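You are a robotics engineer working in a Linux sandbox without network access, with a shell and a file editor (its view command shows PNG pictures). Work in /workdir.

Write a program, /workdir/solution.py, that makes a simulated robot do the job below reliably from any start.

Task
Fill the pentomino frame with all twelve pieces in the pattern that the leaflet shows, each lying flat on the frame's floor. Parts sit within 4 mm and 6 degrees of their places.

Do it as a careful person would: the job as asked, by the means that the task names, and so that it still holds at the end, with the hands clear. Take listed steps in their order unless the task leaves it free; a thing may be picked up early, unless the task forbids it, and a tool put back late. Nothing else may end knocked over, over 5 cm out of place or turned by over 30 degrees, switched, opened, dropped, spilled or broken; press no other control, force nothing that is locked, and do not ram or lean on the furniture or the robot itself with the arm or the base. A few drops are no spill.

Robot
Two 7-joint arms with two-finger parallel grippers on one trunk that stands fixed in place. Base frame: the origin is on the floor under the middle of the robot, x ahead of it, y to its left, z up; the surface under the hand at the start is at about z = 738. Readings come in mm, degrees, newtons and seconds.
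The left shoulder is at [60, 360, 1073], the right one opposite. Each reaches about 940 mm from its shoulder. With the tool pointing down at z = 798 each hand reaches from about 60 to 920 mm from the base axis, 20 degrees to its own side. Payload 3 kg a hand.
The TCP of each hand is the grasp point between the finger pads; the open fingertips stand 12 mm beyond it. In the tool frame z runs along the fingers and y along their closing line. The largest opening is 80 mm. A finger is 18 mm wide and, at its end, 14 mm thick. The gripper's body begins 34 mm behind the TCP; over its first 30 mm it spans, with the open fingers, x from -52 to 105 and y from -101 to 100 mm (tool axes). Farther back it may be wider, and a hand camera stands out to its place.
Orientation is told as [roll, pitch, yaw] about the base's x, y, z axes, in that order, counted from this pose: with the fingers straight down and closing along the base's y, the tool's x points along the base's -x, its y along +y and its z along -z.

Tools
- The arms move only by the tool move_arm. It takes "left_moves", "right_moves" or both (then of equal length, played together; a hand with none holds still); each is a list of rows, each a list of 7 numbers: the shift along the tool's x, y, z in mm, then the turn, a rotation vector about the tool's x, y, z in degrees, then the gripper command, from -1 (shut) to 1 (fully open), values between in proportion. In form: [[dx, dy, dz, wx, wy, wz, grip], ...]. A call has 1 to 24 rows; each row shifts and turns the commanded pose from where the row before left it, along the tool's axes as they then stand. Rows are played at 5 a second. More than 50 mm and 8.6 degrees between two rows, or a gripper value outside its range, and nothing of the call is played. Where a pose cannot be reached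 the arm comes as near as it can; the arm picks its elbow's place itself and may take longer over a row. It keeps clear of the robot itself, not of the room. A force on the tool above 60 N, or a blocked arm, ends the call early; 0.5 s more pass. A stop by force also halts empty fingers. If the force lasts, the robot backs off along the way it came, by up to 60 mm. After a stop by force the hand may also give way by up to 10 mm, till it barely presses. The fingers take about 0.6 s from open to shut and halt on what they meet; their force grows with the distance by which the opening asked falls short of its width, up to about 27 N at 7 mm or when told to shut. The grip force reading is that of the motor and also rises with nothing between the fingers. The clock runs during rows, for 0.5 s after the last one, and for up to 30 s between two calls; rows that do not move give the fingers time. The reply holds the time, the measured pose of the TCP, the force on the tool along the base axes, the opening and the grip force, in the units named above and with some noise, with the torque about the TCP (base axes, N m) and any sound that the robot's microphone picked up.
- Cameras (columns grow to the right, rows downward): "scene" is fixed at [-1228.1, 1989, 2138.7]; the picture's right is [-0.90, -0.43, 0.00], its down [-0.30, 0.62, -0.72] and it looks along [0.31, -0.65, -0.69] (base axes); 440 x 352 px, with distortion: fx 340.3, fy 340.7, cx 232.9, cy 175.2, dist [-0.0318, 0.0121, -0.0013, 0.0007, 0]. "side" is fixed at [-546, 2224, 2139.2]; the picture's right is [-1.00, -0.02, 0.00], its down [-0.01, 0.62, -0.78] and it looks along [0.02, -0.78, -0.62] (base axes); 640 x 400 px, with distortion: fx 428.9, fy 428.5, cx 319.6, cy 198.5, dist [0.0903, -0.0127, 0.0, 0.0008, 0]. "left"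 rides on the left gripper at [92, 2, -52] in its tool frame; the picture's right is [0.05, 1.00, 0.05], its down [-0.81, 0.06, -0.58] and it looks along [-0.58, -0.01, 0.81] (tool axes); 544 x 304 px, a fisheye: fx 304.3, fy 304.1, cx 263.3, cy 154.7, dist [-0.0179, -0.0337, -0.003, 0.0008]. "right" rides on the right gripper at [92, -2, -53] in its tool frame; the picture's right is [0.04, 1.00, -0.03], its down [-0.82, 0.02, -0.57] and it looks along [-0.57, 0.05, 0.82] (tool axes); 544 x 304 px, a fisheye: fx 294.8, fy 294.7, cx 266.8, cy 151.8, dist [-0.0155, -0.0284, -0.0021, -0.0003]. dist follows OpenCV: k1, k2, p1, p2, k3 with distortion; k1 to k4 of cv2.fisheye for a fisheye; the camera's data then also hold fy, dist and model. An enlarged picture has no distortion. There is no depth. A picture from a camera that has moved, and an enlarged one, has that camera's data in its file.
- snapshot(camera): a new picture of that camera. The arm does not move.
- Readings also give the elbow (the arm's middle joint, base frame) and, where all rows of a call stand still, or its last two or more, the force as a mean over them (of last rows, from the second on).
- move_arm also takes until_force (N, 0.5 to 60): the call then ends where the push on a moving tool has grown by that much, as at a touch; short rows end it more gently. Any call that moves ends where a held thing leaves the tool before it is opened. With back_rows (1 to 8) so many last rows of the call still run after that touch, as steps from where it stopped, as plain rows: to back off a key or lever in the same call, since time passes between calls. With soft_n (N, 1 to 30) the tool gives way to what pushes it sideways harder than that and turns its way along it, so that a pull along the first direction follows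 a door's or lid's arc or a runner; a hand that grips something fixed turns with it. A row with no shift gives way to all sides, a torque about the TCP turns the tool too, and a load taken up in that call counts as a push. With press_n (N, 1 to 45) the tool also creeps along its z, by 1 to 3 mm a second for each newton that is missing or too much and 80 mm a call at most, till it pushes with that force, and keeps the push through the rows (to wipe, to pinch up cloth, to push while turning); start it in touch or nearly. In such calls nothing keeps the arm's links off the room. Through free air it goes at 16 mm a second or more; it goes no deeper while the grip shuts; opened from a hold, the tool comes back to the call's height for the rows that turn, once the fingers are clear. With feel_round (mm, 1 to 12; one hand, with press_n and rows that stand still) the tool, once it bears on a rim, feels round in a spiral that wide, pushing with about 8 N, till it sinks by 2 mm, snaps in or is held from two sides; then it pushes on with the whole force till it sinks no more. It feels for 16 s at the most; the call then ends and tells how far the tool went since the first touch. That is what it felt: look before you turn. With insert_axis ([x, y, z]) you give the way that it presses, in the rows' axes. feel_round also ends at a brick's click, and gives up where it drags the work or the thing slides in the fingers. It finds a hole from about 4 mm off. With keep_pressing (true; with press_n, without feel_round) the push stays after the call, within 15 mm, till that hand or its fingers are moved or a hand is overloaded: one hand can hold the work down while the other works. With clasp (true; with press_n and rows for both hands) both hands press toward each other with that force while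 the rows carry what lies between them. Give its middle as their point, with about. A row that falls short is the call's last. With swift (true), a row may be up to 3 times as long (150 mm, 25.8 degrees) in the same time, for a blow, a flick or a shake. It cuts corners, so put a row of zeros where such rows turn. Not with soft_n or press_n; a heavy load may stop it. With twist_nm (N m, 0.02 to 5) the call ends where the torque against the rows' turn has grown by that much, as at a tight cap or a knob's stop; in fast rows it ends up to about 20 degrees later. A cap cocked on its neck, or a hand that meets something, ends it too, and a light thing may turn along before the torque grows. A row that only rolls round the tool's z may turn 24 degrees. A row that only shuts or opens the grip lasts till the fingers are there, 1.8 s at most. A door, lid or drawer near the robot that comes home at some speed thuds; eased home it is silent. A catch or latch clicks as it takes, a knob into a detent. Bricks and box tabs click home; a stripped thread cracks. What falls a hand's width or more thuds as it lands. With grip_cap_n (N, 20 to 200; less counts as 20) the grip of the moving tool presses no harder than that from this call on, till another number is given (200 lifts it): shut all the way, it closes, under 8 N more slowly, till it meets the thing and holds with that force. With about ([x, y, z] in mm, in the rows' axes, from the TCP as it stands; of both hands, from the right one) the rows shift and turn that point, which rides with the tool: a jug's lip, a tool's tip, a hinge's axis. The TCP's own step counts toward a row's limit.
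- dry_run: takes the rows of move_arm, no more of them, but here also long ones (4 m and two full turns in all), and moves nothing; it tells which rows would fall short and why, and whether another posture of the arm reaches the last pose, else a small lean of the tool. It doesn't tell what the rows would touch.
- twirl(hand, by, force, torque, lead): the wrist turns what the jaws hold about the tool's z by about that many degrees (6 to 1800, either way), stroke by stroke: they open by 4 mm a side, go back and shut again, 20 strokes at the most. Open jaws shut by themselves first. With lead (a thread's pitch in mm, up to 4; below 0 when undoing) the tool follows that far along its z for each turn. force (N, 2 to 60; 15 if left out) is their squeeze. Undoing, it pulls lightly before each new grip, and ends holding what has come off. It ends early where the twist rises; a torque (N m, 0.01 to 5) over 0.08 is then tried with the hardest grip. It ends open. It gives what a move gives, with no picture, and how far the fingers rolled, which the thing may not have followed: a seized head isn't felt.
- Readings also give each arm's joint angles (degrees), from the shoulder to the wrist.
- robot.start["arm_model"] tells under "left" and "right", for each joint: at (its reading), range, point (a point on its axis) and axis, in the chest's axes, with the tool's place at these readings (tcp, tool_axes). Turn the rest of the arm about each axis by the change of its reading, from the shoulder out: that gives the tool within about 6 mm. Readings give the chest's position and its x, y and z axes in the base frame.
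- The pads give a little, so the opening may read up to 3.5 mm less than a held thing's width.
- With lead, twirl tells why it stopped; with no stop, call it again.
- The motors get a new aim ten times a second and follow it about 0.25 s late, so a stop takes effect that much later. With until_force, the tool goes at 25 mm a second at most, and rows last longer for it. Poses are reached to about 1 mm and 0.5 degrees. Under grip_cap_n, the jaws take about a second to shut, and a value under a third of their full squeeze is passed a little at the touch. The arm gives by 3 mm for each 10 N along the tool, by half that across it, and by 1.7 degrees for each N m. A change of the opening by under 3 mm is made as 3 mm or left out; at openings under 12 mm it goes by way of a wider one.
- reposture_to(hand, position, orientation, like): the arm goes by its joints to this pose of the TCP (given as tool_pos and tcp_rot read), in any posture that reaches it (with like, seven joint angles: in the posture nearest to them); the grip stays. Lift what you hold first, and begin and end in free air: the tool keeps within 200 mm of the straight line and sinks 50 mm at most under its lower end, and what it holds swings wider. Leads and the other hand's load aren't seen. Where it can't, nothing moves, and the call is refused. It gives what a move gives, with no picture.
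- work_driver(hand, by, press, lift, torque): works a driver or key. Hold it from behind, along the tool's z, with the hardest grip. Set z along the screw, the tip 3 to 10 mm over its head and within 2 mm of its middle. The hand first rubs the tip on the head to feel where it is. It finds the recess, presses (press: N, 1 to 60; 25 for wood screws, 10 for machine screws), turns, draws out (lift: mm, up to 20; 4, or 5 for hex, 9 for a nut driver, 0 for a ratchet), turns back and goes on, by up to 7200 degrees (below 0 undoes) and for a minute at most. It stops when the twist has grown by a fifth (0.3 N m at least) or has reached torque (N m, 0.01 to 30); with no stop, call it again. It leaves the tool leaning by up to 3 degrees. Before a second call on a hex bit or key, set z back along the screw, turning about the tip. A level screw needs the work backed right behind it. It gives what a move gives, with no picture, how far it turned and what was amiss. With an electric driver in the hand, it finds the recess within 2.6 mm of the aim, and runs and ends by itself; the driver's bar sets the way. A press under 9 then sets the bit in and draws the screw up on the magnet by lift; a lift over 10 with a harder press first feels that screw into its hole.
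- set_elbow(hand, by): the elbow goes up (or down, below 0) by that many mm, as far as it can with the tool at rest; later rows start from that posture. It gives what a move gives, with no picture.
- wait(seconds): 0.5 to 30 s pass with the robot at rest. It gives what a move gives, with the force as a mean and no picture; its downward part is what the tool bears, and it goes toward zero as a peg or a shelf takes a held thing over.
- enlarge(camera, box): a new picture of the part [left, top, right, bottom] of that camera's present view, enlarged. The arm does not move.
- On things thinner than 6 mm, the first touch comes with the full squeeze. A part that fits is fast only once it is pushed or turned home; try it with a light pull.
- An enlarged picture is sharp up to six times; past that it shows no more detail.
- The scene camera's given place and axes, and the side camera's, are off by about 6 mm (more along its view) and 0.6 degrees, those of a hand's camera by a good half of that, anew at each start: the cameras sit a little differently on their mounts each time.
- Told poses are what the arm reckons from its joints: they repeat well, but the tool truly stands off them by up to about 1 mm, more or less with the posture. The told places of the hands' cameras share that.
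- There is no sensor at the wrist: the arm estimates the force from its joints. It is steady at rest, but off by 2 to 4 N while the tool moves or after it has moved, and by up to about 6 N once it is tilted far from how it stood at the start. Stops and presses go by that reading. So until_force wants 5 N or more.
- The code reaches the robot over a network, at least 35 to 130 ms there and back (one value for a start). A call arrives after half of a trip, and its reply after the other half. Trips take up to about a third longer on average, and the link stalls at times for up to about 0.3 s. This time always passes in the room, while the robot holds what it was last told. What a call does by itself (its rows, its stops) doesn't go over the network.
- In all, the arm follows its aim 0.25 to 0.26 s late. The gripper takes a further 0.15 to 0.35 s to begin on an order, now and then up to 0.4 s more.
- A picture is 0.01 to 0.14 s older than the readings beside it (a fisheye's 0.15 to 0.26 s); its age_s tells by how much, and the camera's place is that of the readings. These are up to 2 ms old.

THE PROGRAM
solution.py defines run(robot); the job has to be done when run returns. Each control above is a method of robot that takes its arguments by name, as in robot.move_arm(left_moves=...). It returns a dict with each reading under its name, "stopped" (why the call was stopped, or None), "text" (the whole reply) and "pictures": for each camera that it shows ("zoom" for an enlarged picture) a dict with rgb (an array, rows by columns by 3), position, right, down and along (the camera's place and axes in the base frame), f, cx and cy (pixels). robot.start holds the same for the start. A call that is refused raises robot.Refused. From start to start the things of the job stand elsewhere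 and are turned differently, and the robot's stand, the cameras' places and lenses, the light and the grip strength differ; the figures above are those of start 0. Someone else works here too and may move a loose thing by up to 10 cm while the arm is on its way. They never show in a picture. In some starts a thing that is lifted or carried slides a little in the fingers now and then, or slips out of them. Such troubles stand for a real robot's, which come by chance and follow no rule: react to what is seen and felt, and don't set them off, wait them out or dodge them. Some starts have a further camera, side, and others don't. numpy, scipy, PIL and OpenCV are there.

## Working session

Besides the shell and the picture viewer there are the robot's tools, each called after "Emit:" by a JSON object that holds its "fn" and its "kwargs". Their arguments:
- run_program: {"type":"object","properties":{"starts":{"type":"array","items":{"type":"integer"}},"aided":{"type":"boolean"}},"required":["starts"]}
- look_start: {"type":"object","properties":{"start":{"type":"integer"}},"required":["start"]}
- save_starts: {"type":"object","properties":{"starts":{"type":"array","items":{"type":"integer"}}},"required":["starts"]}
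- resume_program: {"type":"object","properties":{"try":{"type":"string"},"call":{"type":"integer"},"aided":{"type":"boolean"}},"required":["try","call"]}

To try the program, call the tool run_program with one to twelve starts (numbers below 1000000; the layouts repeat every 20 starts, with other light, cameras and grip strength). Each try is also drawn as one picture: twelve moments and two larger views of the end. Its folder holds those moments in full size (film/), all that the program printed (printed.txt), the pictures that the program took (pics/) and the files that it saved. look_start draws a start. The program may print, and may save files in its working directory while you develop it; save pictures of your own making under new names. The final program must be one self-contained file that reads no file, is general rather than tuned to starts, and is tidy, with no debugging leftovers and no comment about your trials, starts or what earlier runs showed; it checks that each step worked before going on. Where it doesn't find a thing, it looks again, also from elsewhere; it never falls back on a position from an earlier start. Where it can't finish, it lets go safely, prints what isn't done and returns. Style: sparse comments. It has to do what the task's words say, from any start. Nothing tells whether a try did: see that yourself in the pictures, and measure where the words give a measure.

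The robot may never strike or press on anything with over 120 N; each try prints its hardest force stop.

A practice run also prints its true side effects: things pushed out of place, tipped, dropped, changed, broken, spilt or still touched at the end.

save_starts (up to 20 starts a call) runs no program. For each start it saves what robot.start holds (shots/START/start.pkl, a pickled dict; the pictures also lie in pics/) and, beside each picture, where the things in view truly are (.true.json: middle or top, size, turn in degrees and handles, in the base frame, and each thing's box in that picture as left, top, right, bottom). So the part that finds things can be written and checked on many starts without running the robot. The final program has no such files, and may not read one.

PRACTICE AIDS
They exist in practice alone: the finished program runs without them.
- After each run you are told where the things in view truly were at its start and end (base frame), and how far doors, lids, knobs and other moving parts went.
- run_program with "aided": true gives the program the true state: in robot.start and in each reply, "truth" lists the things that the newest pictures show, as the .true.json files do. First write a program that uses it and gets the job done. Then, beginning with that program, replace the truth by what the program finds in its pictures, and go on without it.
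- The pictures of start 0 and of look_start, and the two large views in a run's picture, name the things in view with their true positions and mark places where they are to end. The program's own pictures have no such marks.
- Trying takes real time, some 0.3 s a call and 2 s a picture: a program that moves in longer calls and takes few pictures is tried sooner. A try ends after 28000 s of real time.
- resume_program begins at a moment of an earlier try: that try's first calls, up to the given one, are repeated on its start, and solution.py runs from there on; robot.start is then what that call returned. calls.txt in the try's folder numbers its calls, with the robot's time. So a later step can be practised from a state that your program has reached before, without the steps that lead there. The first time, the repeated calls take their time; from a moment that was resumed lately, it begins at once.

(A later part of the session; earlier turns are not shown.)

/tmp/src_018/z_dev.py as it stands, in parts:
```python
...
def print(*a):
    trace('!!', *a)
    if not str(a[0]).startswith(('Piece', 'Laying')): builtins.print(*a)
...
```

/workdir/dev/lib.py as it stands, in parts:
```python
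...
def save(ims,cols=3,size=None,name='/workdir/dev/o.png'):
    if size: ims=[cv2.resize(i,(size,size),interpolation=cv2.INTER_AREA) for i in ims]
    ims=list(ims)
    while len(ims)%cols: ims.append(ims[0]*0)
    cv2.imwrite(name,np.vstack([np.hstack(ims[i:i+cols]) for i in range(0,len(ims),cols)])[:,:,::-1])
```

Emit:
{"fn": "run_program", "kwargs": {"starts": [8010,8011,8012,8013,8014,8015,8016,8017,8018,8019]}}

```text
start 8010: the program ran to its end; ended at 643 s after 458 calls; force stops 0; side effects: none; picture: runs/025_start8010/film.png
truly, at the start (base frame, mm): blue pentomino middle [477.0, 157.0, 749.0], turned 128.0 degrees; yellow pentomino middle [715.0, -241.0, 755.0], turned 111.0 degrees; green pentomino middle [787.0, 290.0, 755.0], turned -57.0 degrees; red pentomino middle [550.0, -274.0, 755.0], turned -47.0 degrees; cream pentomino middle [528.0, -97.0, 755.0], turned 110.0 degrees; purple pentomino middle [705.0, -71.0, 755.0], turned -147.0 degrees; black pentomino middle [743.0, 156.0, 755.0], turned 128.0 degrees; pink pentomino middle [830.0, -104.0, 755.0], turned -164.0 degrees; orange pentomino middle [725.0, 470.0, 755.0], turned -108.0 degrees; teal pentomino middle [636.0, 294.0, 755.0], turned -173.0 degrees; brown pentomino middle [477.0, 448.0, 755.0], turned 176.0 degrees; beige pentomino middle [778.0, 61.0, 755.0], turned 118.0 degrees; pentomino frame middle [604.0, 106.0, 756.0], turned -85.0 degrees; pentomino board middle [678.0, 113.0, 743.0], turned -85.0 degrees; orange t-shirt middle [601.0, 648.0, 780.0], its own corners (two of the hem, then the upper outer ends) [[543.0, 617.0, 737.0], [594.0, 659.0, 737.0], [701.0, 647.0, 736.0], [634.0, 592.0, 736.0]], the middle of its top edge [634.0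, 639.0, 791.0], 15% lying open
truly, at the end (base frame, mm): blue pentomino middle [568.0, 183.0, 767.0], turned -85.0 degrees; yellow pentomino middle [570.0, 154.0, 767.0], turned -85.0 degrees; green pentomino middle [574.0, 115.0, 767.0], turned -85.0 degrees; red pentomino middle [578.0, 77.0, 767.0], turned -85.0 degrees; cream pentomino middle [571.0, 44.0, 767.0], turned -85.0 degrees; purple pentomino middle [600.0, 57.0, 767.0], turned -85.0 degrees; black pentomino middle [622.0, 19.0, 767.0], turned 95.0 degrees; pink pentomino middle [611.0, 138.0, 767.0], turned -85.0 degrees; orange pentomino middle [620.0, 168.0, 767.0], turned -85.0 degrees; teal pentomino middle [635.0, 100.0, 767.0], turned -84.0 degrees; brown pentomino middle [639.0, 169.0, 767.0], turned -85.0 degrees; beige pentomino middle [648.0, 61.0, 767.0], turned -85.0 degrees
Piece L: stopped in row 7 (left hand): the held thing left the tool; the commanded pose is now the measured one
Piece L: it is not where it was seen
Piece Z: stopped in row 1 (left hand): the held thing left the tool; the commanded pose is now the measured one
All twelve pieces are in place.

start 8011: the program ran to its end; ended at 639 s after 460 calls; force stops 0; side effects: none; picture: runs/025_start8011/film.png
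truly, at the start (base frame, mm): blue pentomino middle [847.0, -54.0, 768.0], turned -177.0 degrees; yellow pentomino middle [838.0, -176.0, 768.0], turned -164.0 degrees; green pentomino middle [850.0, 107.0, 768.0], turned 52.0 degrees; red pentomino middle [778.0, 274.0, 768.0], turned 97.0 degrees; cream pentomino middle [509.0, -359.0, 762.0], turned 176.0 degrees; purple pentomino middle [730.0, -470.0, 768.0], turned 63.0 degrees; black pentomino middle [766.0, -70.0, 768.0], turned -17.0 degrees; pink pentomino middle [659.0, -284.0, 768.0], turned 94.0 degrees; orange pentomino middle [601.0, -460.0, 768.0], turned -43.0 degrees; teal pentomino middle [747.0, 68.0, 768.0], turned 105.0 degrees; brown pentomino middle [714.0, 192.0, 768.0], turned -88.0 degrees; beige pentomino middle [594.0, 122.0, 768.0], turned -23.0 degrees; pentomino frame middle [650.0, -91.0, 769.0], turned -94.0 degrees; pentomino board middle [722.0, -96.0, 756.0], turned -94.0 degrees; orange t-shirt middle [731.0, 443.0, 794.0], its own corners (two of the hem, then the upper outer ends) [[669.0, 424.0, 751.0], [726.0, 457.0, 750.0], [830.0, 428.0, 750.0], [746.0, 388.0, 750.0]], the middle of its top edge [768.0, 425.0, 804.0], 15% lying open; t-shirt box middle [740.0, 449.0, 776.0], turned 176.0 degrees
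truly, at the end (base frame, mm): blue pentomino middle [627.0, -10.0, 780.0], turned -94.0 degrees; yellow pentomino middle [625.0, -39.0, 780.0], turned -94.0 degrees; green pentomino middle [623.0, -77.0, 780.0], turned 86.0 degrees; red pentomino middle [620.0, -116.0, 780.0], turned -94.0 degrees; cream pentomino middle [607.0, -146.0, 780.0], turned -94.0 degrees; purple pentomino middle [637.0, -138.0, 780.0], turned -94.0 degrees; black pentomino middle [653.0, -178.0, 780.0], turned -94.0 degrees; pink pentomino middle [663.0, -61.0, 780.0], turned -95.0 degrees; orange pentomino middle [675.0, -34.0, 780.0], turned -95.0 degrees; teal pentomino middle [679.0, -102.0, 780.0], turned -94.0 degrees; brown pentomino middle [694.0, -35.0, 780.0], turned -94.0 degrees; beige pentomino middle [685.0, -141.0, 780.0], turned -94.0 degrees
Piece X: it is not under the fingers
All twelve pieces are in place.

start 8012: the program ran to its end; ended at 840 s after 509 calls; force stops 0; side effects: none; picture: runs/025_start8012/film.png
truly, at the start (base frame, mm): blue pentomino middle [541.0, 55.0, 740.0], turned -171.0 degrees; yellow pentomino middle [880.0, 114.0, 754.0], turned -161.0 degrees; green pentomino middle [852.0, -221.0, 754.0], turned 23.0 degrees; red pentomino middle [649.0, 82.0, 754.0], turned 55.0 degrees; cream pentomino middle [531.0, -338.0, 747.0], turned -105.0 degrees; purple pentomino middle [721.0, 125.0, 754.0], turned 83.0 degrees; black pentomino middle [816.0, -74.0, 754.0], turned -179.0 degrees; pink pentomino middle [727.0, -438.0, 754.0], turned -155.0 degrees; orange pentomino middle [629.0, -322.0, 754.0], turned 178.0 degrees; teal pentomino middle [843.0, -349.0, 754.0], turned 39.0 degrees; brown pentomino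 middle [548.0, 213.0, 740.0], turned -76.0 degrees; beige pentomino middle [787.0, -187.0, 754.0], turned -170.0 degrees; pentomino frame middle [660.0, -104.0, 755.0], turned -94.0 degrees; orange t-shirt middle [739.0, 431.0, 779.0], its own corners (two of the hem, then the upper outer ends) [[677.0, 410.0, 736.0], [734.0, 444.0, 736.0], [838.0, 415.0, 735.0], [755.0, 372.0, 735.0]], the middle of its top edge [772.0, 416.0, 791.0], 15% lying open; pentomino board middle [733.0, -109.0, 741.0], turned -94.0 degrees; t-shirt box middle [747.0, 436.0, 762.0], turned 176.0 degrees
truly, at the end (base frame, mm): blue pentomino middle [635.0, -22.0, 765.0], turned -94.0 degrees; yellow pentomino middle [633.0, -51.0, 765.0], turned 176.0 degrees; green pentomino middle [631.0, -90.0, 765.0], turned 86.0 degrees; red pentomino middle [629.0, -131.0, 765.0], turned -94.0 degrees; cream pentomino middle [617.0, -160.0, 765.0], turned -94.0 degrees; purple pentomino middle [647.0, -152.0, 765.0], turned -93.0 degrees; black pentomino middle [664.0, -193.0, 765.0], turned 86.0 degrees; pink pentomino middle [672.0, -74.0, 765.0], turned -95.0 degrees; orange pentomino middle [685.0, -45.0, 765.0], turned -94.0 degrees; teal pentomino middle [689.0, -116.0, 765.0], turned -94.0 degrees; brown pentomino middle [704.0, -47.0, 765.0], turned -94.0 degrees; beige pentomino middle [696.0, -155.0, 765.0], turned -94.0 degrees
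Piece V: it is not where it was seen
Piece I: it is not where it was seen
All twelve pieces are in place.

start 8013: the program ran to its end; ended at 606 s after 429 calls; force stops 0; side effects: none; picture: runs/025_start8013/film.png
truly, at the start (base frame, mm): blue pentomino middle [702.0, 441.0, 767.0], turned 76.0 degrees; yellow pentomino middle [683.0, 248.0, 767.0], turned 106.0 degrees; green pentomino middle [578.0, -151.0, 767.0], turned -92.0 degrees; red pentomino middle [766.0, 239.0, 767.0], turned 18.0 degrees; cream pentomino middle [551.0, -298.0, 767.0], turned 113.0 degrees; purple pentomino middle [703.0, -120.0, 767.0], turned -124.0 degrees; black pentomino middle [827.0, 106.0, 767.0], turned -162.0 degrees; pink pentomino middle [721.0, -270.0, 767.0], turned 1.0 degrees; orange pentomino middle [484.0, 271.0, 761.0], turned -162.0 degrees; teal pentomino middle [828.0, -174.0, 767.0], turned 99.0 degrees; brown pentomino middle [557.0, 408.0, 767.0], turned -17.0 degrees; beige pentomino middle [747.0, 16.0, 767.0], turned -136.0 degrees; pentomino frame middle [619.0, 37.0, 768.0], turned -86.0 degrees; pentomino board middle [690.0, 42.0, 755.0], turned -86.0 degrees; orange t-shirt middle [622.0, 578.0, 793.0], its own corners (two of the hem, then the upper outer ends) [[564.0, 549.0, 750.0], [616.0, 590.0, 749.0], [723.0, 576.0, 749.0], [651.0, 524.0, 749.0]], the middle of its top edge [659.0, 569.0, 805.0], 15% lying open; t-shirt box middle [630.0, 585.0, 776.0], turned -176.0 degrees
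truly, at the end (base frame, mm): blue pentomino middle [585.0, 111.0, 778.0], turned -86.0 degrees; yellow pentomino middle [588.0, 83.0, 778.0], turned 95.0 degrees; green pentomino middle [591.0, 46.0, 778.0], turned -85.0 degrees; red pentomino middle [594.0, 7.0, 778.0], turned -86.0 degrees; cream pentomino middle [585.0, -22.0, 778.0], turned -86.0 degrees; purple pentomino middle [614.0, -11.0, 778.0], turned -85.0 degrees; black pentomino middle [634.0, -47.0, 778.0], turned -86.0 degrees; pink pentomino middle [627.0, 67.0, 778.0], turned -86.0 degrees; orange pentomino middle [635.0, 96.0, 778.0], turned -86.0 degrees; teal pentomino middle [649.0, 30.0, 778.0], turned -86.0 degrees; brown pentomino middle [654.0, 97.0, 778.0], turned -86.0 degrees; beige pentomino middle [661.0, -7.0, 778.0], turned -86.0 degrees
Piece Z: it is not under the fingers
All twelve pieces are in place.

start 8014: the program ran to its end; ended at 598 s after 420 calls; force stops 0; side effects: none; picture: runs/025_start8014/film.png
truly, at the start (base frame, mm): blue pentomino middle [568.0, 234.0, 765.0], turned 107.0 degrees; yellow pentomino middle [645.0, -297.0, 770.0], turned 159.0 degrees; green pentomino middle [836.0, 47.0, 770.0], turned 51.0 degrees; red pentomino middle [479.0, -330.0, 756.0], turned -145.0 degrees; cream pentomino middle [771.0, 261.0, 770.0], turned -33.0 degrees; purple pentomino middle [788.0, -320.0, 770.0], turned 19.0 degrees; black pentomino middle [787.0, -85.0, 770.0], turned 81.0 degrees; pink pentomino middle [707.0, -447.0, 770.0], turned -80.0 degrees; orange pentomino middle [568.0, -426.0, 770.0], turned -170.0 degrees; teal pentomino middle [708.0, 61.0, 770.0], turned 5.0 degrees; brown pentomino middle [671.0, 286.0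, 770.0], turned -83.0 degrees; beige pentomino middle [814.0, -150.0, 770.0], turned -35.0 degrees; pentomino frame middle [642.0, -86.0, 771.0], turned -98.0 degrees; pentomino board middle [716.0, -97.0, 758.0], turned -98.0 degrees; orange t-shirt middle [763.0, 438.0, 794.0], its own corners (two of the hem, then the upper outer ends) [[699.0, 425.0, 752.0], [758.0, 454.0, 752.0], [860.0, 418.0, 752.0], [778.0, 382.0, 752.0]], the middle of its top edge [793.0, 421.0, 805.0], 15% lying open
truly, at the end (base frame, mm): blue pentomino middle [624.0, -3.0, 782.0], turned -98.0 degrees; yellow pentomino middle [620.0, -32.0, 782.0], turned 172.0 degrees; green pentomino middle [615.0, -71.0, 782.0], turned -98.0 degrees; red pentomino middle [610.0, -111.0, 782.0], turned -98.0 degrees; cream pentomino middle [594.0, -140.0, 782.0], turned -98.0 degrees; purple pentomino middle [626.0, -134.0, 782.0], turned -98.0 degrees; black pentomino middle [640.0, -176.0, 782.0], turned -98.0 degrees; pink pentomino middle [657.0, -57.0, 782.0], turned -98.0 degrees; orange pentomino middle [671.0, -30.0, 782.0], turned -98.0 degrees; teal pentomino middle [671.0, -100.0, 782.0], turned -98.0 degrees; brown pentomino middle [691.0, -33.0, 782.0], turned -98.0 degrees; beige pentomino middle [675.0, -141.0, 782.0], turned -98.0 degrees
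All twelve pieces are in place.

start 8015: the program ran to its end; ended at 682 s after 471 calls; force stops 0; side effects: none; picture: runs/025_start8015/film.png
truly, at the start (base frame, mm): blue pentomino middle [499.0, 295.0, 750.0], turned 170.0 degrees; yellow pentomino middle [703.0, -194.0, 757.0], turned -85.0 degrees; green pentomino middle [663.0, 328.0, 757.0], turned -120.0 degrees; red pentomino middle [578.0, -237.0, 757.0], turned 35.0 degrees; cream pentomino middle [570.0, -400.0, 757.0], turned 107.0 degrees; purple pentomino middle [672.0, 162.0, 757.0], turned 122.0 degrees; black pentomino middle [794.0, 5.0, 757.0], turned -179.0 degrees; pink pentomino middle [757.0, -451.0, 753.0], turned 128.0 degrees; orange pentomino middle [736.0, 268.0, 757.0], turned -81.0 degrees; teal pentomino middle [808.0, -275.0, 757.0], turned -135.0 degrees; brown pentomino middle [819.0, 122.0, 757.0], turned 95.0 degrees; beige pentomino middle [748.0, -140.0, 757.0], turned 41.0 degrees; pentomino frame middle [621.0, -47.0, 758.0], turned -88.0 degrees; pentomino board middle [692.0, -45.0, 745.0], turned -88.0 degrees; orange t-shirt middle [647.0, 489.0, 780.0], its own corners (two of the hem, then the upper outer ends) [[587.0, 467.0, 740.0], [640.0, 506.0, 739.0], [747.0, 487.0, 739.0], [672.0, 433.0, 739.0]], the middle of its top edge [685.0, 477.0, 790.0], 16% lying open; t-shirt box middle [654.0, 499.0, 762.0], turned -178.0 degrees
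truly, at the end (base frame, mm): blue pentomino middle [591.0, 29.0, 768.0], turned -89.0 degrees; yellow pentomino middle [591.0, 0.0, 768.0], turned 92.0 degrees; green pentomino middle [592.0, -37.0, 768.0], turned 92.0 degrees; red pentomino middle [594.0, -74.0, 768.0], turned -88.0 degrees; cream pentomino middle [586.0, -104.0, 768.0], turned -88.0 degrees; purple pentomino middle [613.0, -94.0, 768.0], turned -88.0 degrees; black pentomino middle [634.0, -131.0, 768.0], turned 92.0 degrees; pink pentomino middle [630.0, -17.0, 768.0], turned -89.0 degrees; orange pentomino middle [640.0, 11.0, 768.0], turned -88.0 degrees; teal pentomino middle [650.0, -55.0, 768.0], turned -88.0 degrees; brown pentomino middle [658.0, 12.0, 768.0], turned -88.0 degrees; beige pentomino middle [661.0, -92.0, 768.0], turned -89.0 degrees
All twelve pieces are in place.

start 8016: the program ran to its end; ended at 589 s after 434 calls; force stops 0; side effects: none; picture: runs/025_start8016/film.png
truly, at the start (base frame, mm): blue pentomino middle [561.0, 186.0, 757.0], turned 126.0 degrees; yellow pentomino middle [691.0, -345.0, 757.0], turned -117.0 degrees; green pentomino middle [653.0, 408.0, 757.0], turned 73.0 degrees; red pentomino middle [496.0, -274.0, 743.0], turned -173.0 degrees; cream pentomino middle [626.0, -207.0, 757.0], turned 107.0 degrees; purple pentomino middle [827.0, 7.0, 757.0], turned 42.0 degrees; black pentomino middle [796.0, 136.0, 757.0], turned 171.0 degrees; pink pentomino middle [689.0, 224.0, 757.0], turned 106.0 degrees; orange pentomino middle [806.0, 243.0, 757.0], turned -154.0 degrees; teal pentomino middle [838.0, -191.0, 757.0], turned -42.0 degrees; brown pentomino middle [709.0, 322.0, 757.0], turned -60.0 degrees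; beige pentomino middle [768.0, -75.0, 757.0], turned 28.0 degrees; pentomino frame middle [640.0, 22.0, 758.0], turned -92.0 degrees; pentomino board middle [715.0, 20.0, 744.0], turned -92.0 degrees
truly, at the end (base frame, mm): blue pentomino middle [613.0, 103.0, 769.0], turned -92.0 degrees; yellow pentomino middle [612.0, 74.0, 769.0], turned -91.0 degrees; green pentomino middle [611.0, 34.0, 769.0], turned -92.0 degrees; red pentomino middle [610.0, -7.0, 769.0], turned -91.0 degrees; cream pentomino middle [598.0, -37.0, 769.0], turned -92.0 degrees; purple pentomino middle [629.0, -28.0, 769.0], turned -91.0 degrees; black pentomino middle [649.0, -68.0, 769.0], turned 89.0 degrees; pink pentomino middle [651.0, 53.0, 769.0], turned -91.0 degrees; orange pentomino middle [662.0, 82.0, 769.0], turned -91.0 degrees; teal pentomino middle [670.0, 11.0, 769.0], turned -92.0 degrees; brown pentomino middle [682.0, 81.0, 769.0], turned -92.0 degrees; beige pentomino middle [679.0, -29.0, 769.0], turned -92.0 degrees
Piece F: it is not under the fingers
All twelve pieces are in place.

start 8017: the program ran to its end; ended at 653 s after 460 calls; force stops 0; side effects: none; picture: runs/025_start8017/film.png
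truly, at the start (base frame, mm): blue pentomino middle [580.0, 199.0, 760.0], turned -41.0 degrees; yellow pentomino middle [682.0, -285.0, 766.0], turned -110.0 degrees; green pentomino middle [858.0, 82.0, 766.0], turned -103.0 degrees; red pentomino middle [544.0, -272.0, 766.0], turned -123.0 degrees; cream pentomino middle [482.0, -351.0, 761.0], turned 140.0 degrees; purple pentomino middle [770.0, 140.0, 766.0], turned 144.0 degrees; black pentomino middle [815.0, -19.0, 766.0], turned 163.0 degrees; pink pentomino middle [619.0, -476.0, 761.0], turned -43.0 degrees; orange pentomino middle [643.0, 267.0, 766.0], turned 45.0 degrees; teal pentomino middle [777.0, -237.0, 766.0], turned 24.0 degrees; brown pentomino middle [736.0, 269.0, 766.0], turned -38.0 degrees; beige pentomino middle [807.0, -146.0, 766.0], turned 52.0 degrees; pentomino frame middle [645.0, -64.0, 767.0], turned -101.0 degrees; orange t-shirt middle [784.0, 458.0, 792.0], its own corners (two of the hem, then the upper outer ends) [[721.0, 445.0, 749.0], [781.0, 471.0, 749.0], [881.0, 430.0, 748.0], [801.0, 399.0, 748.0]], the middle of its top edge [813.0, 440.0, 807.0], 15% lying open; t-shirt box middle [793.0, 462.0, 774.0], turned 169.0 degrees; pentomino board middle [714.0, -78.0, 754.0], turned -101.0 degrees
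truly, at the end (base frame, mm): blue pentomino middle [631.0, 16.0, 777.0], turned -101.0 degrees; yellow pentomino middle [627.0, -12.0, 777.0], turned -101.0 degrees; green pentomino middle [620.0, -49.0, 777.0], turned -100.0 degrees; red pentomino middle [613.0, -86.0, 777.0], turned -100.0 degrees; cream pentomino middle [598.0, -113.0, 777.0], turned -100.0 degrees; purple pentomino middle [628.0, -109.0, 777.0], turned -100.0 degrees; black pentomino middle [639.0, -149.0, 777.0], turned 80.0 degrees; pink pentomino middle [660.0, -37.0, 777.0], turned -101.0 degrees; orange pentomino middle [675.0, -12.0, 777.0], turned -101.0 degrees; teal pentomino middle [672.0, -79.0, 777.0], turned -101.0 degrees; brown pentomino middle [693.0, -16.0, 777.0], turned -101.0 degrees; beige pentomino middle [674.0, -117.0, 777.0], turned -101.0 degrees
All twelve pieces are in place.

start 8018: the program ran to its end; ended at 793 s after 535 calls; force stops 0; side effects: none; picture: runs/025_start8018/film.png
truly, at the start (base frame, mm): blue pentomino middle [439.0, 215.0, 744.0], turned 99.0 degrees; yellow pentomino middle [792.0, -233.0, 757.0], turned -114.0 degrees; green pentomino middle [659.0, -212.0, 757.0], turned 122.0 degrees; red pentomino middle [558.0, -316.0, 757.0], turned 30.0 degrees; cream pentomino middle [714.0, 240.0, 757.0], turned 82.0 degrees; purple pentomino middle [596.0, 127.0, 757.0], turned -20.0 degrees; black pentomino middle [742.0, 33.0, 757.0], turned 146.0 degrees; pink pentomino middle [731.0, -435.0, 755.0], turned -161.0 degrees; orange pentomino middle [567.0, -230.0, 757.0], turned -64.0 degrees; teal pentomino middle [757.0, 143.0, 757.0], turned -151.0 degrees; brown pentomino middle [721.0, 360.0, 757.0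], turned 51.0 degrees; beige pentomino middle [743.0, -57.0, 757.0], turned -39.0 degrees; orange t-shirt middle [584.0, 499.0, 783.0], its own corners (two of the hem, then the upper outer ends) [[525.0, 471.0, 740.0], [577.0, 511.0, 740.0], [684.0, 497.0, 740.0], [613.0, 445.0, 740.0]], the middle of its top edge [624.0, 490.0, 792.0], 15% lying open; t-shirt box middle [591.0, 506.0, 763.0], turned -176.0 degrees; pentomino frame middle [581.0, -41.0, 758.0], turned -86.0 degrees; pentomino board middle [651.0, -36.0, 746.0], turned -86.0 degrees
truly, at the end (base frame, mm): blue pentomino middle [548.0, 32.0, 769.0], turned -86.0 degrees; yellow pentomino middle [550.0, 5.0, 769.0], turned -86.0 degrees; green pentomino middle [553.0, -32.0, 769.0], turned -86.0 degrees; red pentomino middle [556.0, -70.0, 769.0], turned -86.0 degrees; cream pentomino middle [549.0, -100.0, 769.0], turned -86.0 degrees; purple pentomino middle [576.0, -89.0, 769.0], turned -85.0 degrees; black pentomino middle [597.0, -124.0, 769.0], turned -86.0 degrees; pink pentomino middle [589.0, -12.0, 769.0], turned -87.0 degrees; orange pentomino middle [597.0, 17.0, 769.0], turned -86.0 degrees; teal pentomino middle [610.0, -49.0, 769.0], turned -86.0 degrees; brown pentomino middle [615.0, 18.0, 769.0], turned -86.0 degrees; beige pentomino middle [623.0, -85.0, 769.0], turned -86.0 degrees
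Piece F: it caught on an edge
Piece F: stopped in row 4 (left hand): the held thing left the tool; the commanded pose is now the measured one
All twelve pieces are in place.

start 8019: the program ran to its end; ended at 984 s after 557 calls; force stops 0; side effects: none; picture: runs/025_start8019/film.png
truly, at the start (base frame, mm): blue pentomino middle [561.0, 374.0, 760.0], turned -3.0 degrees; yellow pentomino middle [765.0, -336.0, 767.0], turned -18.0 degrees; green pentomino middle [654.0, -230.0, 767.0], turned -41.0 degrees; red pentomino middle [566.0, -343.0, 767.0], turned -121.0 degrees; cream pentomino middle [783.0, 352.0, 767.0], turned 158.0 degrees; purple pentomino middle [825.0, -144.0, 767.0], turned -91.0 degrees; black pentomino middle [823.0, 91.0, 767.0], turned 24.0 degrees; pink pentomino middle [718.0, 232.0, 767.0], turned 52.0 degrees; orange pentomino middle [832.0, 187.0, 767.0], turned -119.0 degrees; teal pentomino middle [711.0, -111.0, 767.0], turned 158.0 degrees; brown pentomino middle [541.0, 236.0, 761.0], turned 159.0 degrees; beige pentomino middle [763.0, 4.0, 767.0], turned 153.0 degrees; pentomino frame middle [648.0, 41.0, 768.0], turned -93.0 degrees; pentomino board middle [718.0, 37.0, 755.0], turned -93.0 degrees
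truly, at the end (base frame, mm): blue pentomino middle [624.0, 118.0, 778.0], turned -93.0 degrees; yellow pentomino middle [623.0, 90.0, 778.0], turned 87.0 degrees; green pentomino middle [621.0, 53.0, 778.0], turned -93.0 degrees; red pentomino middle [619.0, 15.0, 778.0], turned -93.0 degrees; cream pentomino middle [607.0, -12.0, 778.0], turned -93.0 degrees; purple pentomino middle [636.0, -5.0, 778.0], turned -93.0 degrees; black pentomino middle [653.0, -44.0, 778.0], turned 87.0 degrees; pink pentomino middle [660.0, 69.0, 778.0], turned -93.0 degrees; orange pentomino middle [671.0, 96.0, 778.0], turned -93.0 degrees; teal pentomino middle [676.0, 30.0, 778.0], turned -93.0 degrees; brown pentomino middle [689.0, 95.0, 778.0], turned -93.0 degrees; beige pentomino middle [683.0, -8.0, 778.0], turned -93.0 degrees
Piece L: it is not where it was seen
Piece U: stopped in row 11 (right hand): the held thing left the tool; the commanded pose is now the measured one
Piece W: stopped in row 4 (right hand): the held thing left the tool; the commanded pose is now the measured one
All twelve pieces are in place.
```

```bash
cd /workdir && cat > /tmp/m.py <<'E'
import numpy as np
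# order: U X Z W Y V I F N T L P ; frame x y z yaw
D={
8010:((604,106,756,-85),[(568,183,767,-85),(570,154,767,-85),(574,115,767,-85),(578,77,767,-85),(571,44,767,-85),(600,57,767,-85),(622,19,767,95),(611,138,767,-85),(620,168,767,-85),(635,100,767,-84),(639,169,767,-85),(648,61,767,-85)]),
8011:((650,-91,769,-94),[(627,-10,780,-94),(625,-39,780,-94),(623,-77,780,86),(620,-116,780,-94),(607,-146,780,-94),(637,-138,780,-94),(653,-178,780,-94),(663,-61,780,-95),(675,-34,780,-95),(679,-102,780,-94),(694,-35,780,-94),(685,-141,780,-94)]),
8012:((660,-104,755,-94),[(635,-22,765,-94),(633,-51,765,176),(631,-90,765,86),(629,-131,765,-94),(617,-160,765,-94),(647,-152,765,-93),(664,-193,765,86),(672,-74,765,-95),(685,-45,765,-94),(689,-116,765,-94),(704,-47,765,-94),(696,-155,765,-94)]),
8013:((619,37,768,-86),[(585,111,778,-86),(588,83,778,95),(591,46,778,-85),(594,7,778,-86),(585,-22,778,-86),(614,-11,778,-85),(634,-47,778,-86),(627,67,778,-86),(635,96,778,-86),(649,30,778,-86),(654,97,778,-86),(661,-7,778,-86)]),
8014:((642,-86,771,-98),[(624,-3,782,-98),(620,-32,782,172),(615,-71,782,-98),(610,-111,782,-98),(594,-140,782,-98),(626,-134,782,-98),(640,-176,782,-98),(657,-57,782,-98),(671,-30,782,-98),(671,-100,782,-98),(691,-33,782,-98),(675,-141,782,-98)]),
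8015:((621,-47,758,-88),[(591,29,768,-89),(591,0,768,92),(592,-37,768,92),(594,-74,768,-88),(586,-104,768,-88),(613,-94,768,-88),(634,-131,768,92),(630,-17,768,-89),(640,11,768,-88),(650,-55,768,-88),(658,12,768,-88),(661,-92,768,-89)]),
8016:((640,22,758,-92),[(613,103,769,-92),(612,74,769,-91),(611,34,769,-92),(610,-7,769,-91),(598,-37,769,-92),(629,-28,769,-91),(649,-68,769,89),(651,53,769,-91),(662,82,769,-91),(670,11,769,-92),(682,81,769,-92),(679,-29,769,-92)]),
8017:((645,-64,767,-101),[(631,16,777,-101),(627,-12,777,-101),(620,-49,777,-100),(613,-86,777,-100),(598,-113,777,-100),(628,-109,777,-100),(639,-149,777,80),(660,-37,777,-101),(675,-12,777,-101),(672,-79,777,-101),(693,-16,777,-101),(674,-117,777,-101)]),
8018:((581,-41,758,-86),[(548,32,769,-86),(550,5,769,-86),(553,-32,769,-86),(556,-70,769,-86),(549,-100,769,-86),(576,-89,769,-85),(597,-124,769,-86),(589,-12,769,-87),(597,17,769,-86),(610,-49,769,-86),(615,18,769,-86),(623,-85,769,-86)]),
8019:((648,41,768,-93),[(624,118,778,-93),(623,90,778,87),(621,53,778,-93),(619,15,778,-93),(607,-12,778,-93),(636,-5,778,-93),(653,-44,778,87),(660,69,778,-93),(671,96,778,-93),(676,30,778,-93),(689,95,778,-93),(683,-8,778,-93)]),
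}
N=np.array([(-4,-1.5),(-2.5,-1.5),(-.5,-1.5),(1.5,-1.5),(3,-2),(2.5,-.5),(4.5,.5),(-1.5,.5),(-3,1),(.5,1.5),(-3,2),(2.5,2)])
sym=np.array([360,90,180,360,360,360,180,360,360,360,360,360])
for s,(f,p) in D.items():
    p=np.array(p,float); a=np.radians(f[3]); R=np.array([[np.cos(a),-np.sin(a)],[np.sin(a),np.cos(a)]])
    q=(p[:,:2]-f[:2])@R; c=(q*N).sum()/(N*N).sum()
    print(s,'cell %.2f'%c,'worst %.1f mm'%np.linalg.norm(q-c*N,axis=1).max(),'yaw',np.abs((p[:,3]-f[3]+sym/2)%sym-sym/2).max(),'z over frame',set(p[:,2]-f[2]))
E
python3 /tmp/m.py; cat runs/018_start*/printed.txt runs/025_start*/printed.txt | sed -E 's/Piece .: //; s/stopped in row [0-9]+ \([a-z]+ hand\): //' | sort | uniq -c; cmp solution.py runs/025_start8019/solution.py && echo same
```

```text
8010 cell 19.76 worst 3.2 mm yaw 1.0 z over frame {np.float64(11.0)}
8011 cell 19.45 worst 2.7 mm yaw 1.0 z over frame {np.float64(11.0)}
8012 cell 19.87 worst 2.0 mm yaw 1.0 z over frame {np.float64(10.0)}
8013 cell 19.02 worst 1.9 mm yaw 1.0 z over frame {np.float64(10.0)}
8014 cell 19.93 worst 1.8 mm yaw 0.0 z over frame {np.float64(11.0)}
8015 cell 18.95 worst 2.4 mm yaw 1.0 z over frame {np.float64(10.0)}
8016 cell 20.07 worst 2.2 mm yaw 1.0 z over frame {np.float64(11.0)}
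8017 cell 18.88 worst 1.4 mm yaw 1.0 z over frame {np.float64(10.0)}
8018 cell 18.79 worst 1.8 mm yaw 1.0 z over frame {np.float64(11.0)}
8019 cell 18.78 worst 1.4 mm yaw 0.0 z over frame {np.float64(10.0)}
     20 All twelve pieces are in place.
      3 it caught on an edge
      7 it is not under the fingers
      6 it is not where it was seen
     10 the held thing left the tool; the commanded pose is now the measured one
same
```

View /workdir/runs/025_start8019/film.png

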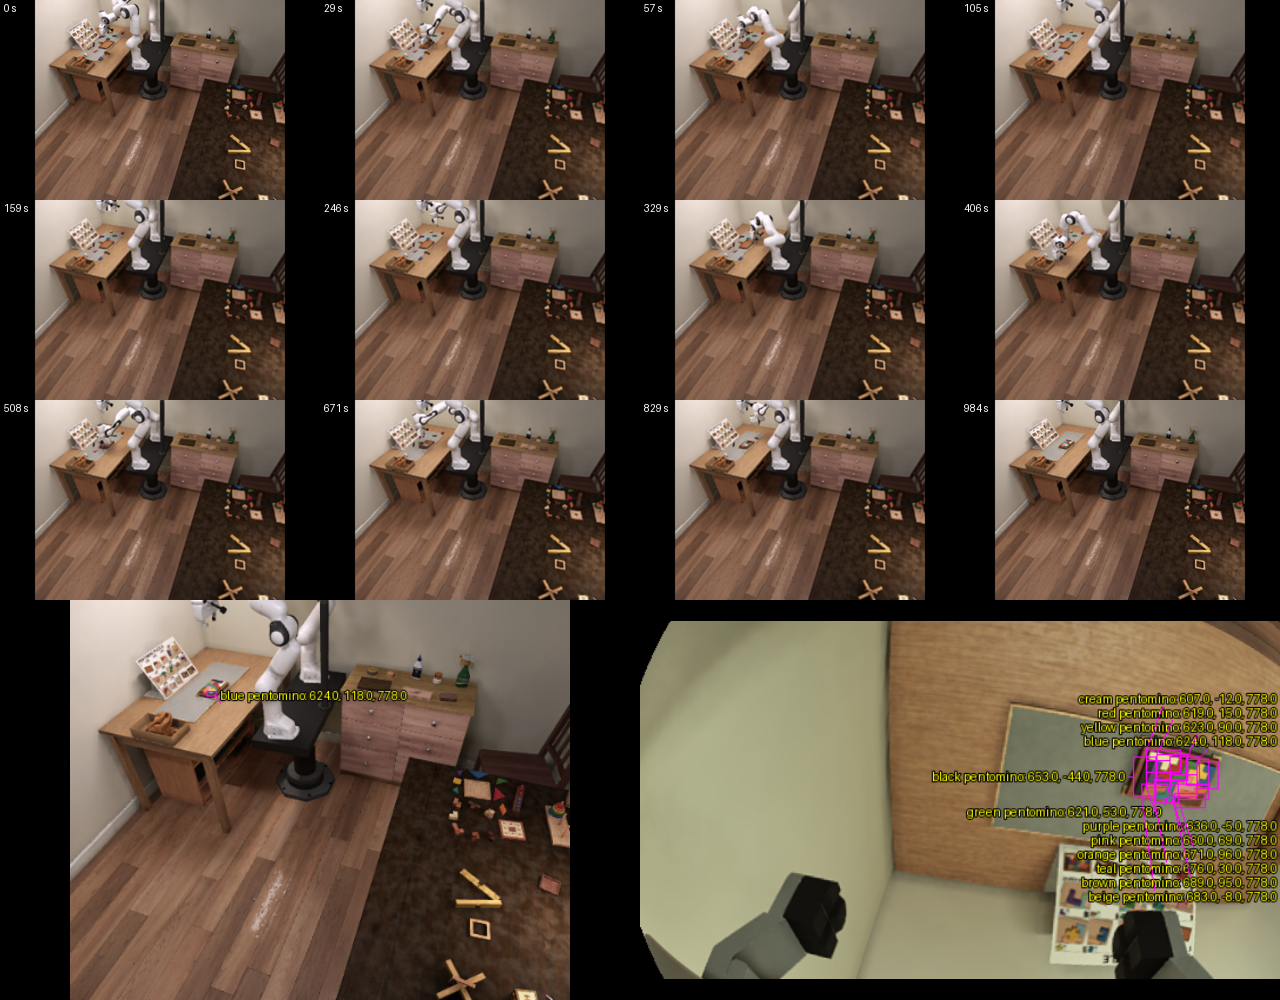

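```bash
cd /workdir && cat >> /tmp/m.py <<'E'
    e=q-c*N; print('     common shift',e.mean(0).round(1),'worst after it %.1f'%np.linalg.norm(e-e.mean(0),axis=1).max())
E
python3 /tmp/m.py | grep -A1 "801[015]"; python3 - <<'E'
import glob
from PIL import Image
f=sorted(glob.glob('/workdir/runs/025_start8010/pics/*zoom*.png')); print(len(f),f[-2:])
ims=[Image.open(x).convert('RGB') for x in (f[10],f[-2],f[-1])]
ims=[i.resize((int(i.width*400/i.height),400)) for i in ims]
o=Image.new('RGB',(sum(i.width for i in ims),400)); x=0
for i in ims: o.paste(i,(x,0)); x+=i.width
o.save('/tmp/end_8010.png')
E
```

```text
8010 cell 19.76 worst 3.2 mm yaw 1.0 z over frame {np.float64(11.0)}
     common shift [-1.2  0.7] worst after it 1.9
8011 cell 19.45 worst 2.7 mm yaw 1.0 z over frame {np.float64(11.0)}
     common shift [-1.2  0.5] worst after it 1.4
--
8015 cell 18.95 worst 2.4 mm yaw 1.0 z over frame {np.float64(10.0)}
     common shift [-1.   0.6] worst after it 1.6
132 ['/workdir/runs/025_start8010/pics/502_zoom.png', '/workdir/runs/025_start8010/pics/503_zoom.png']
```

View /tmp/end_8010.png

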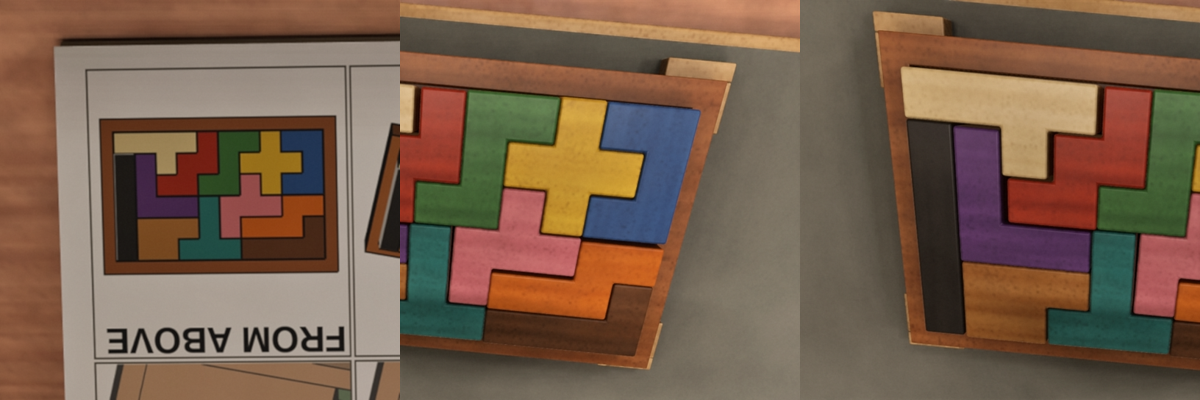

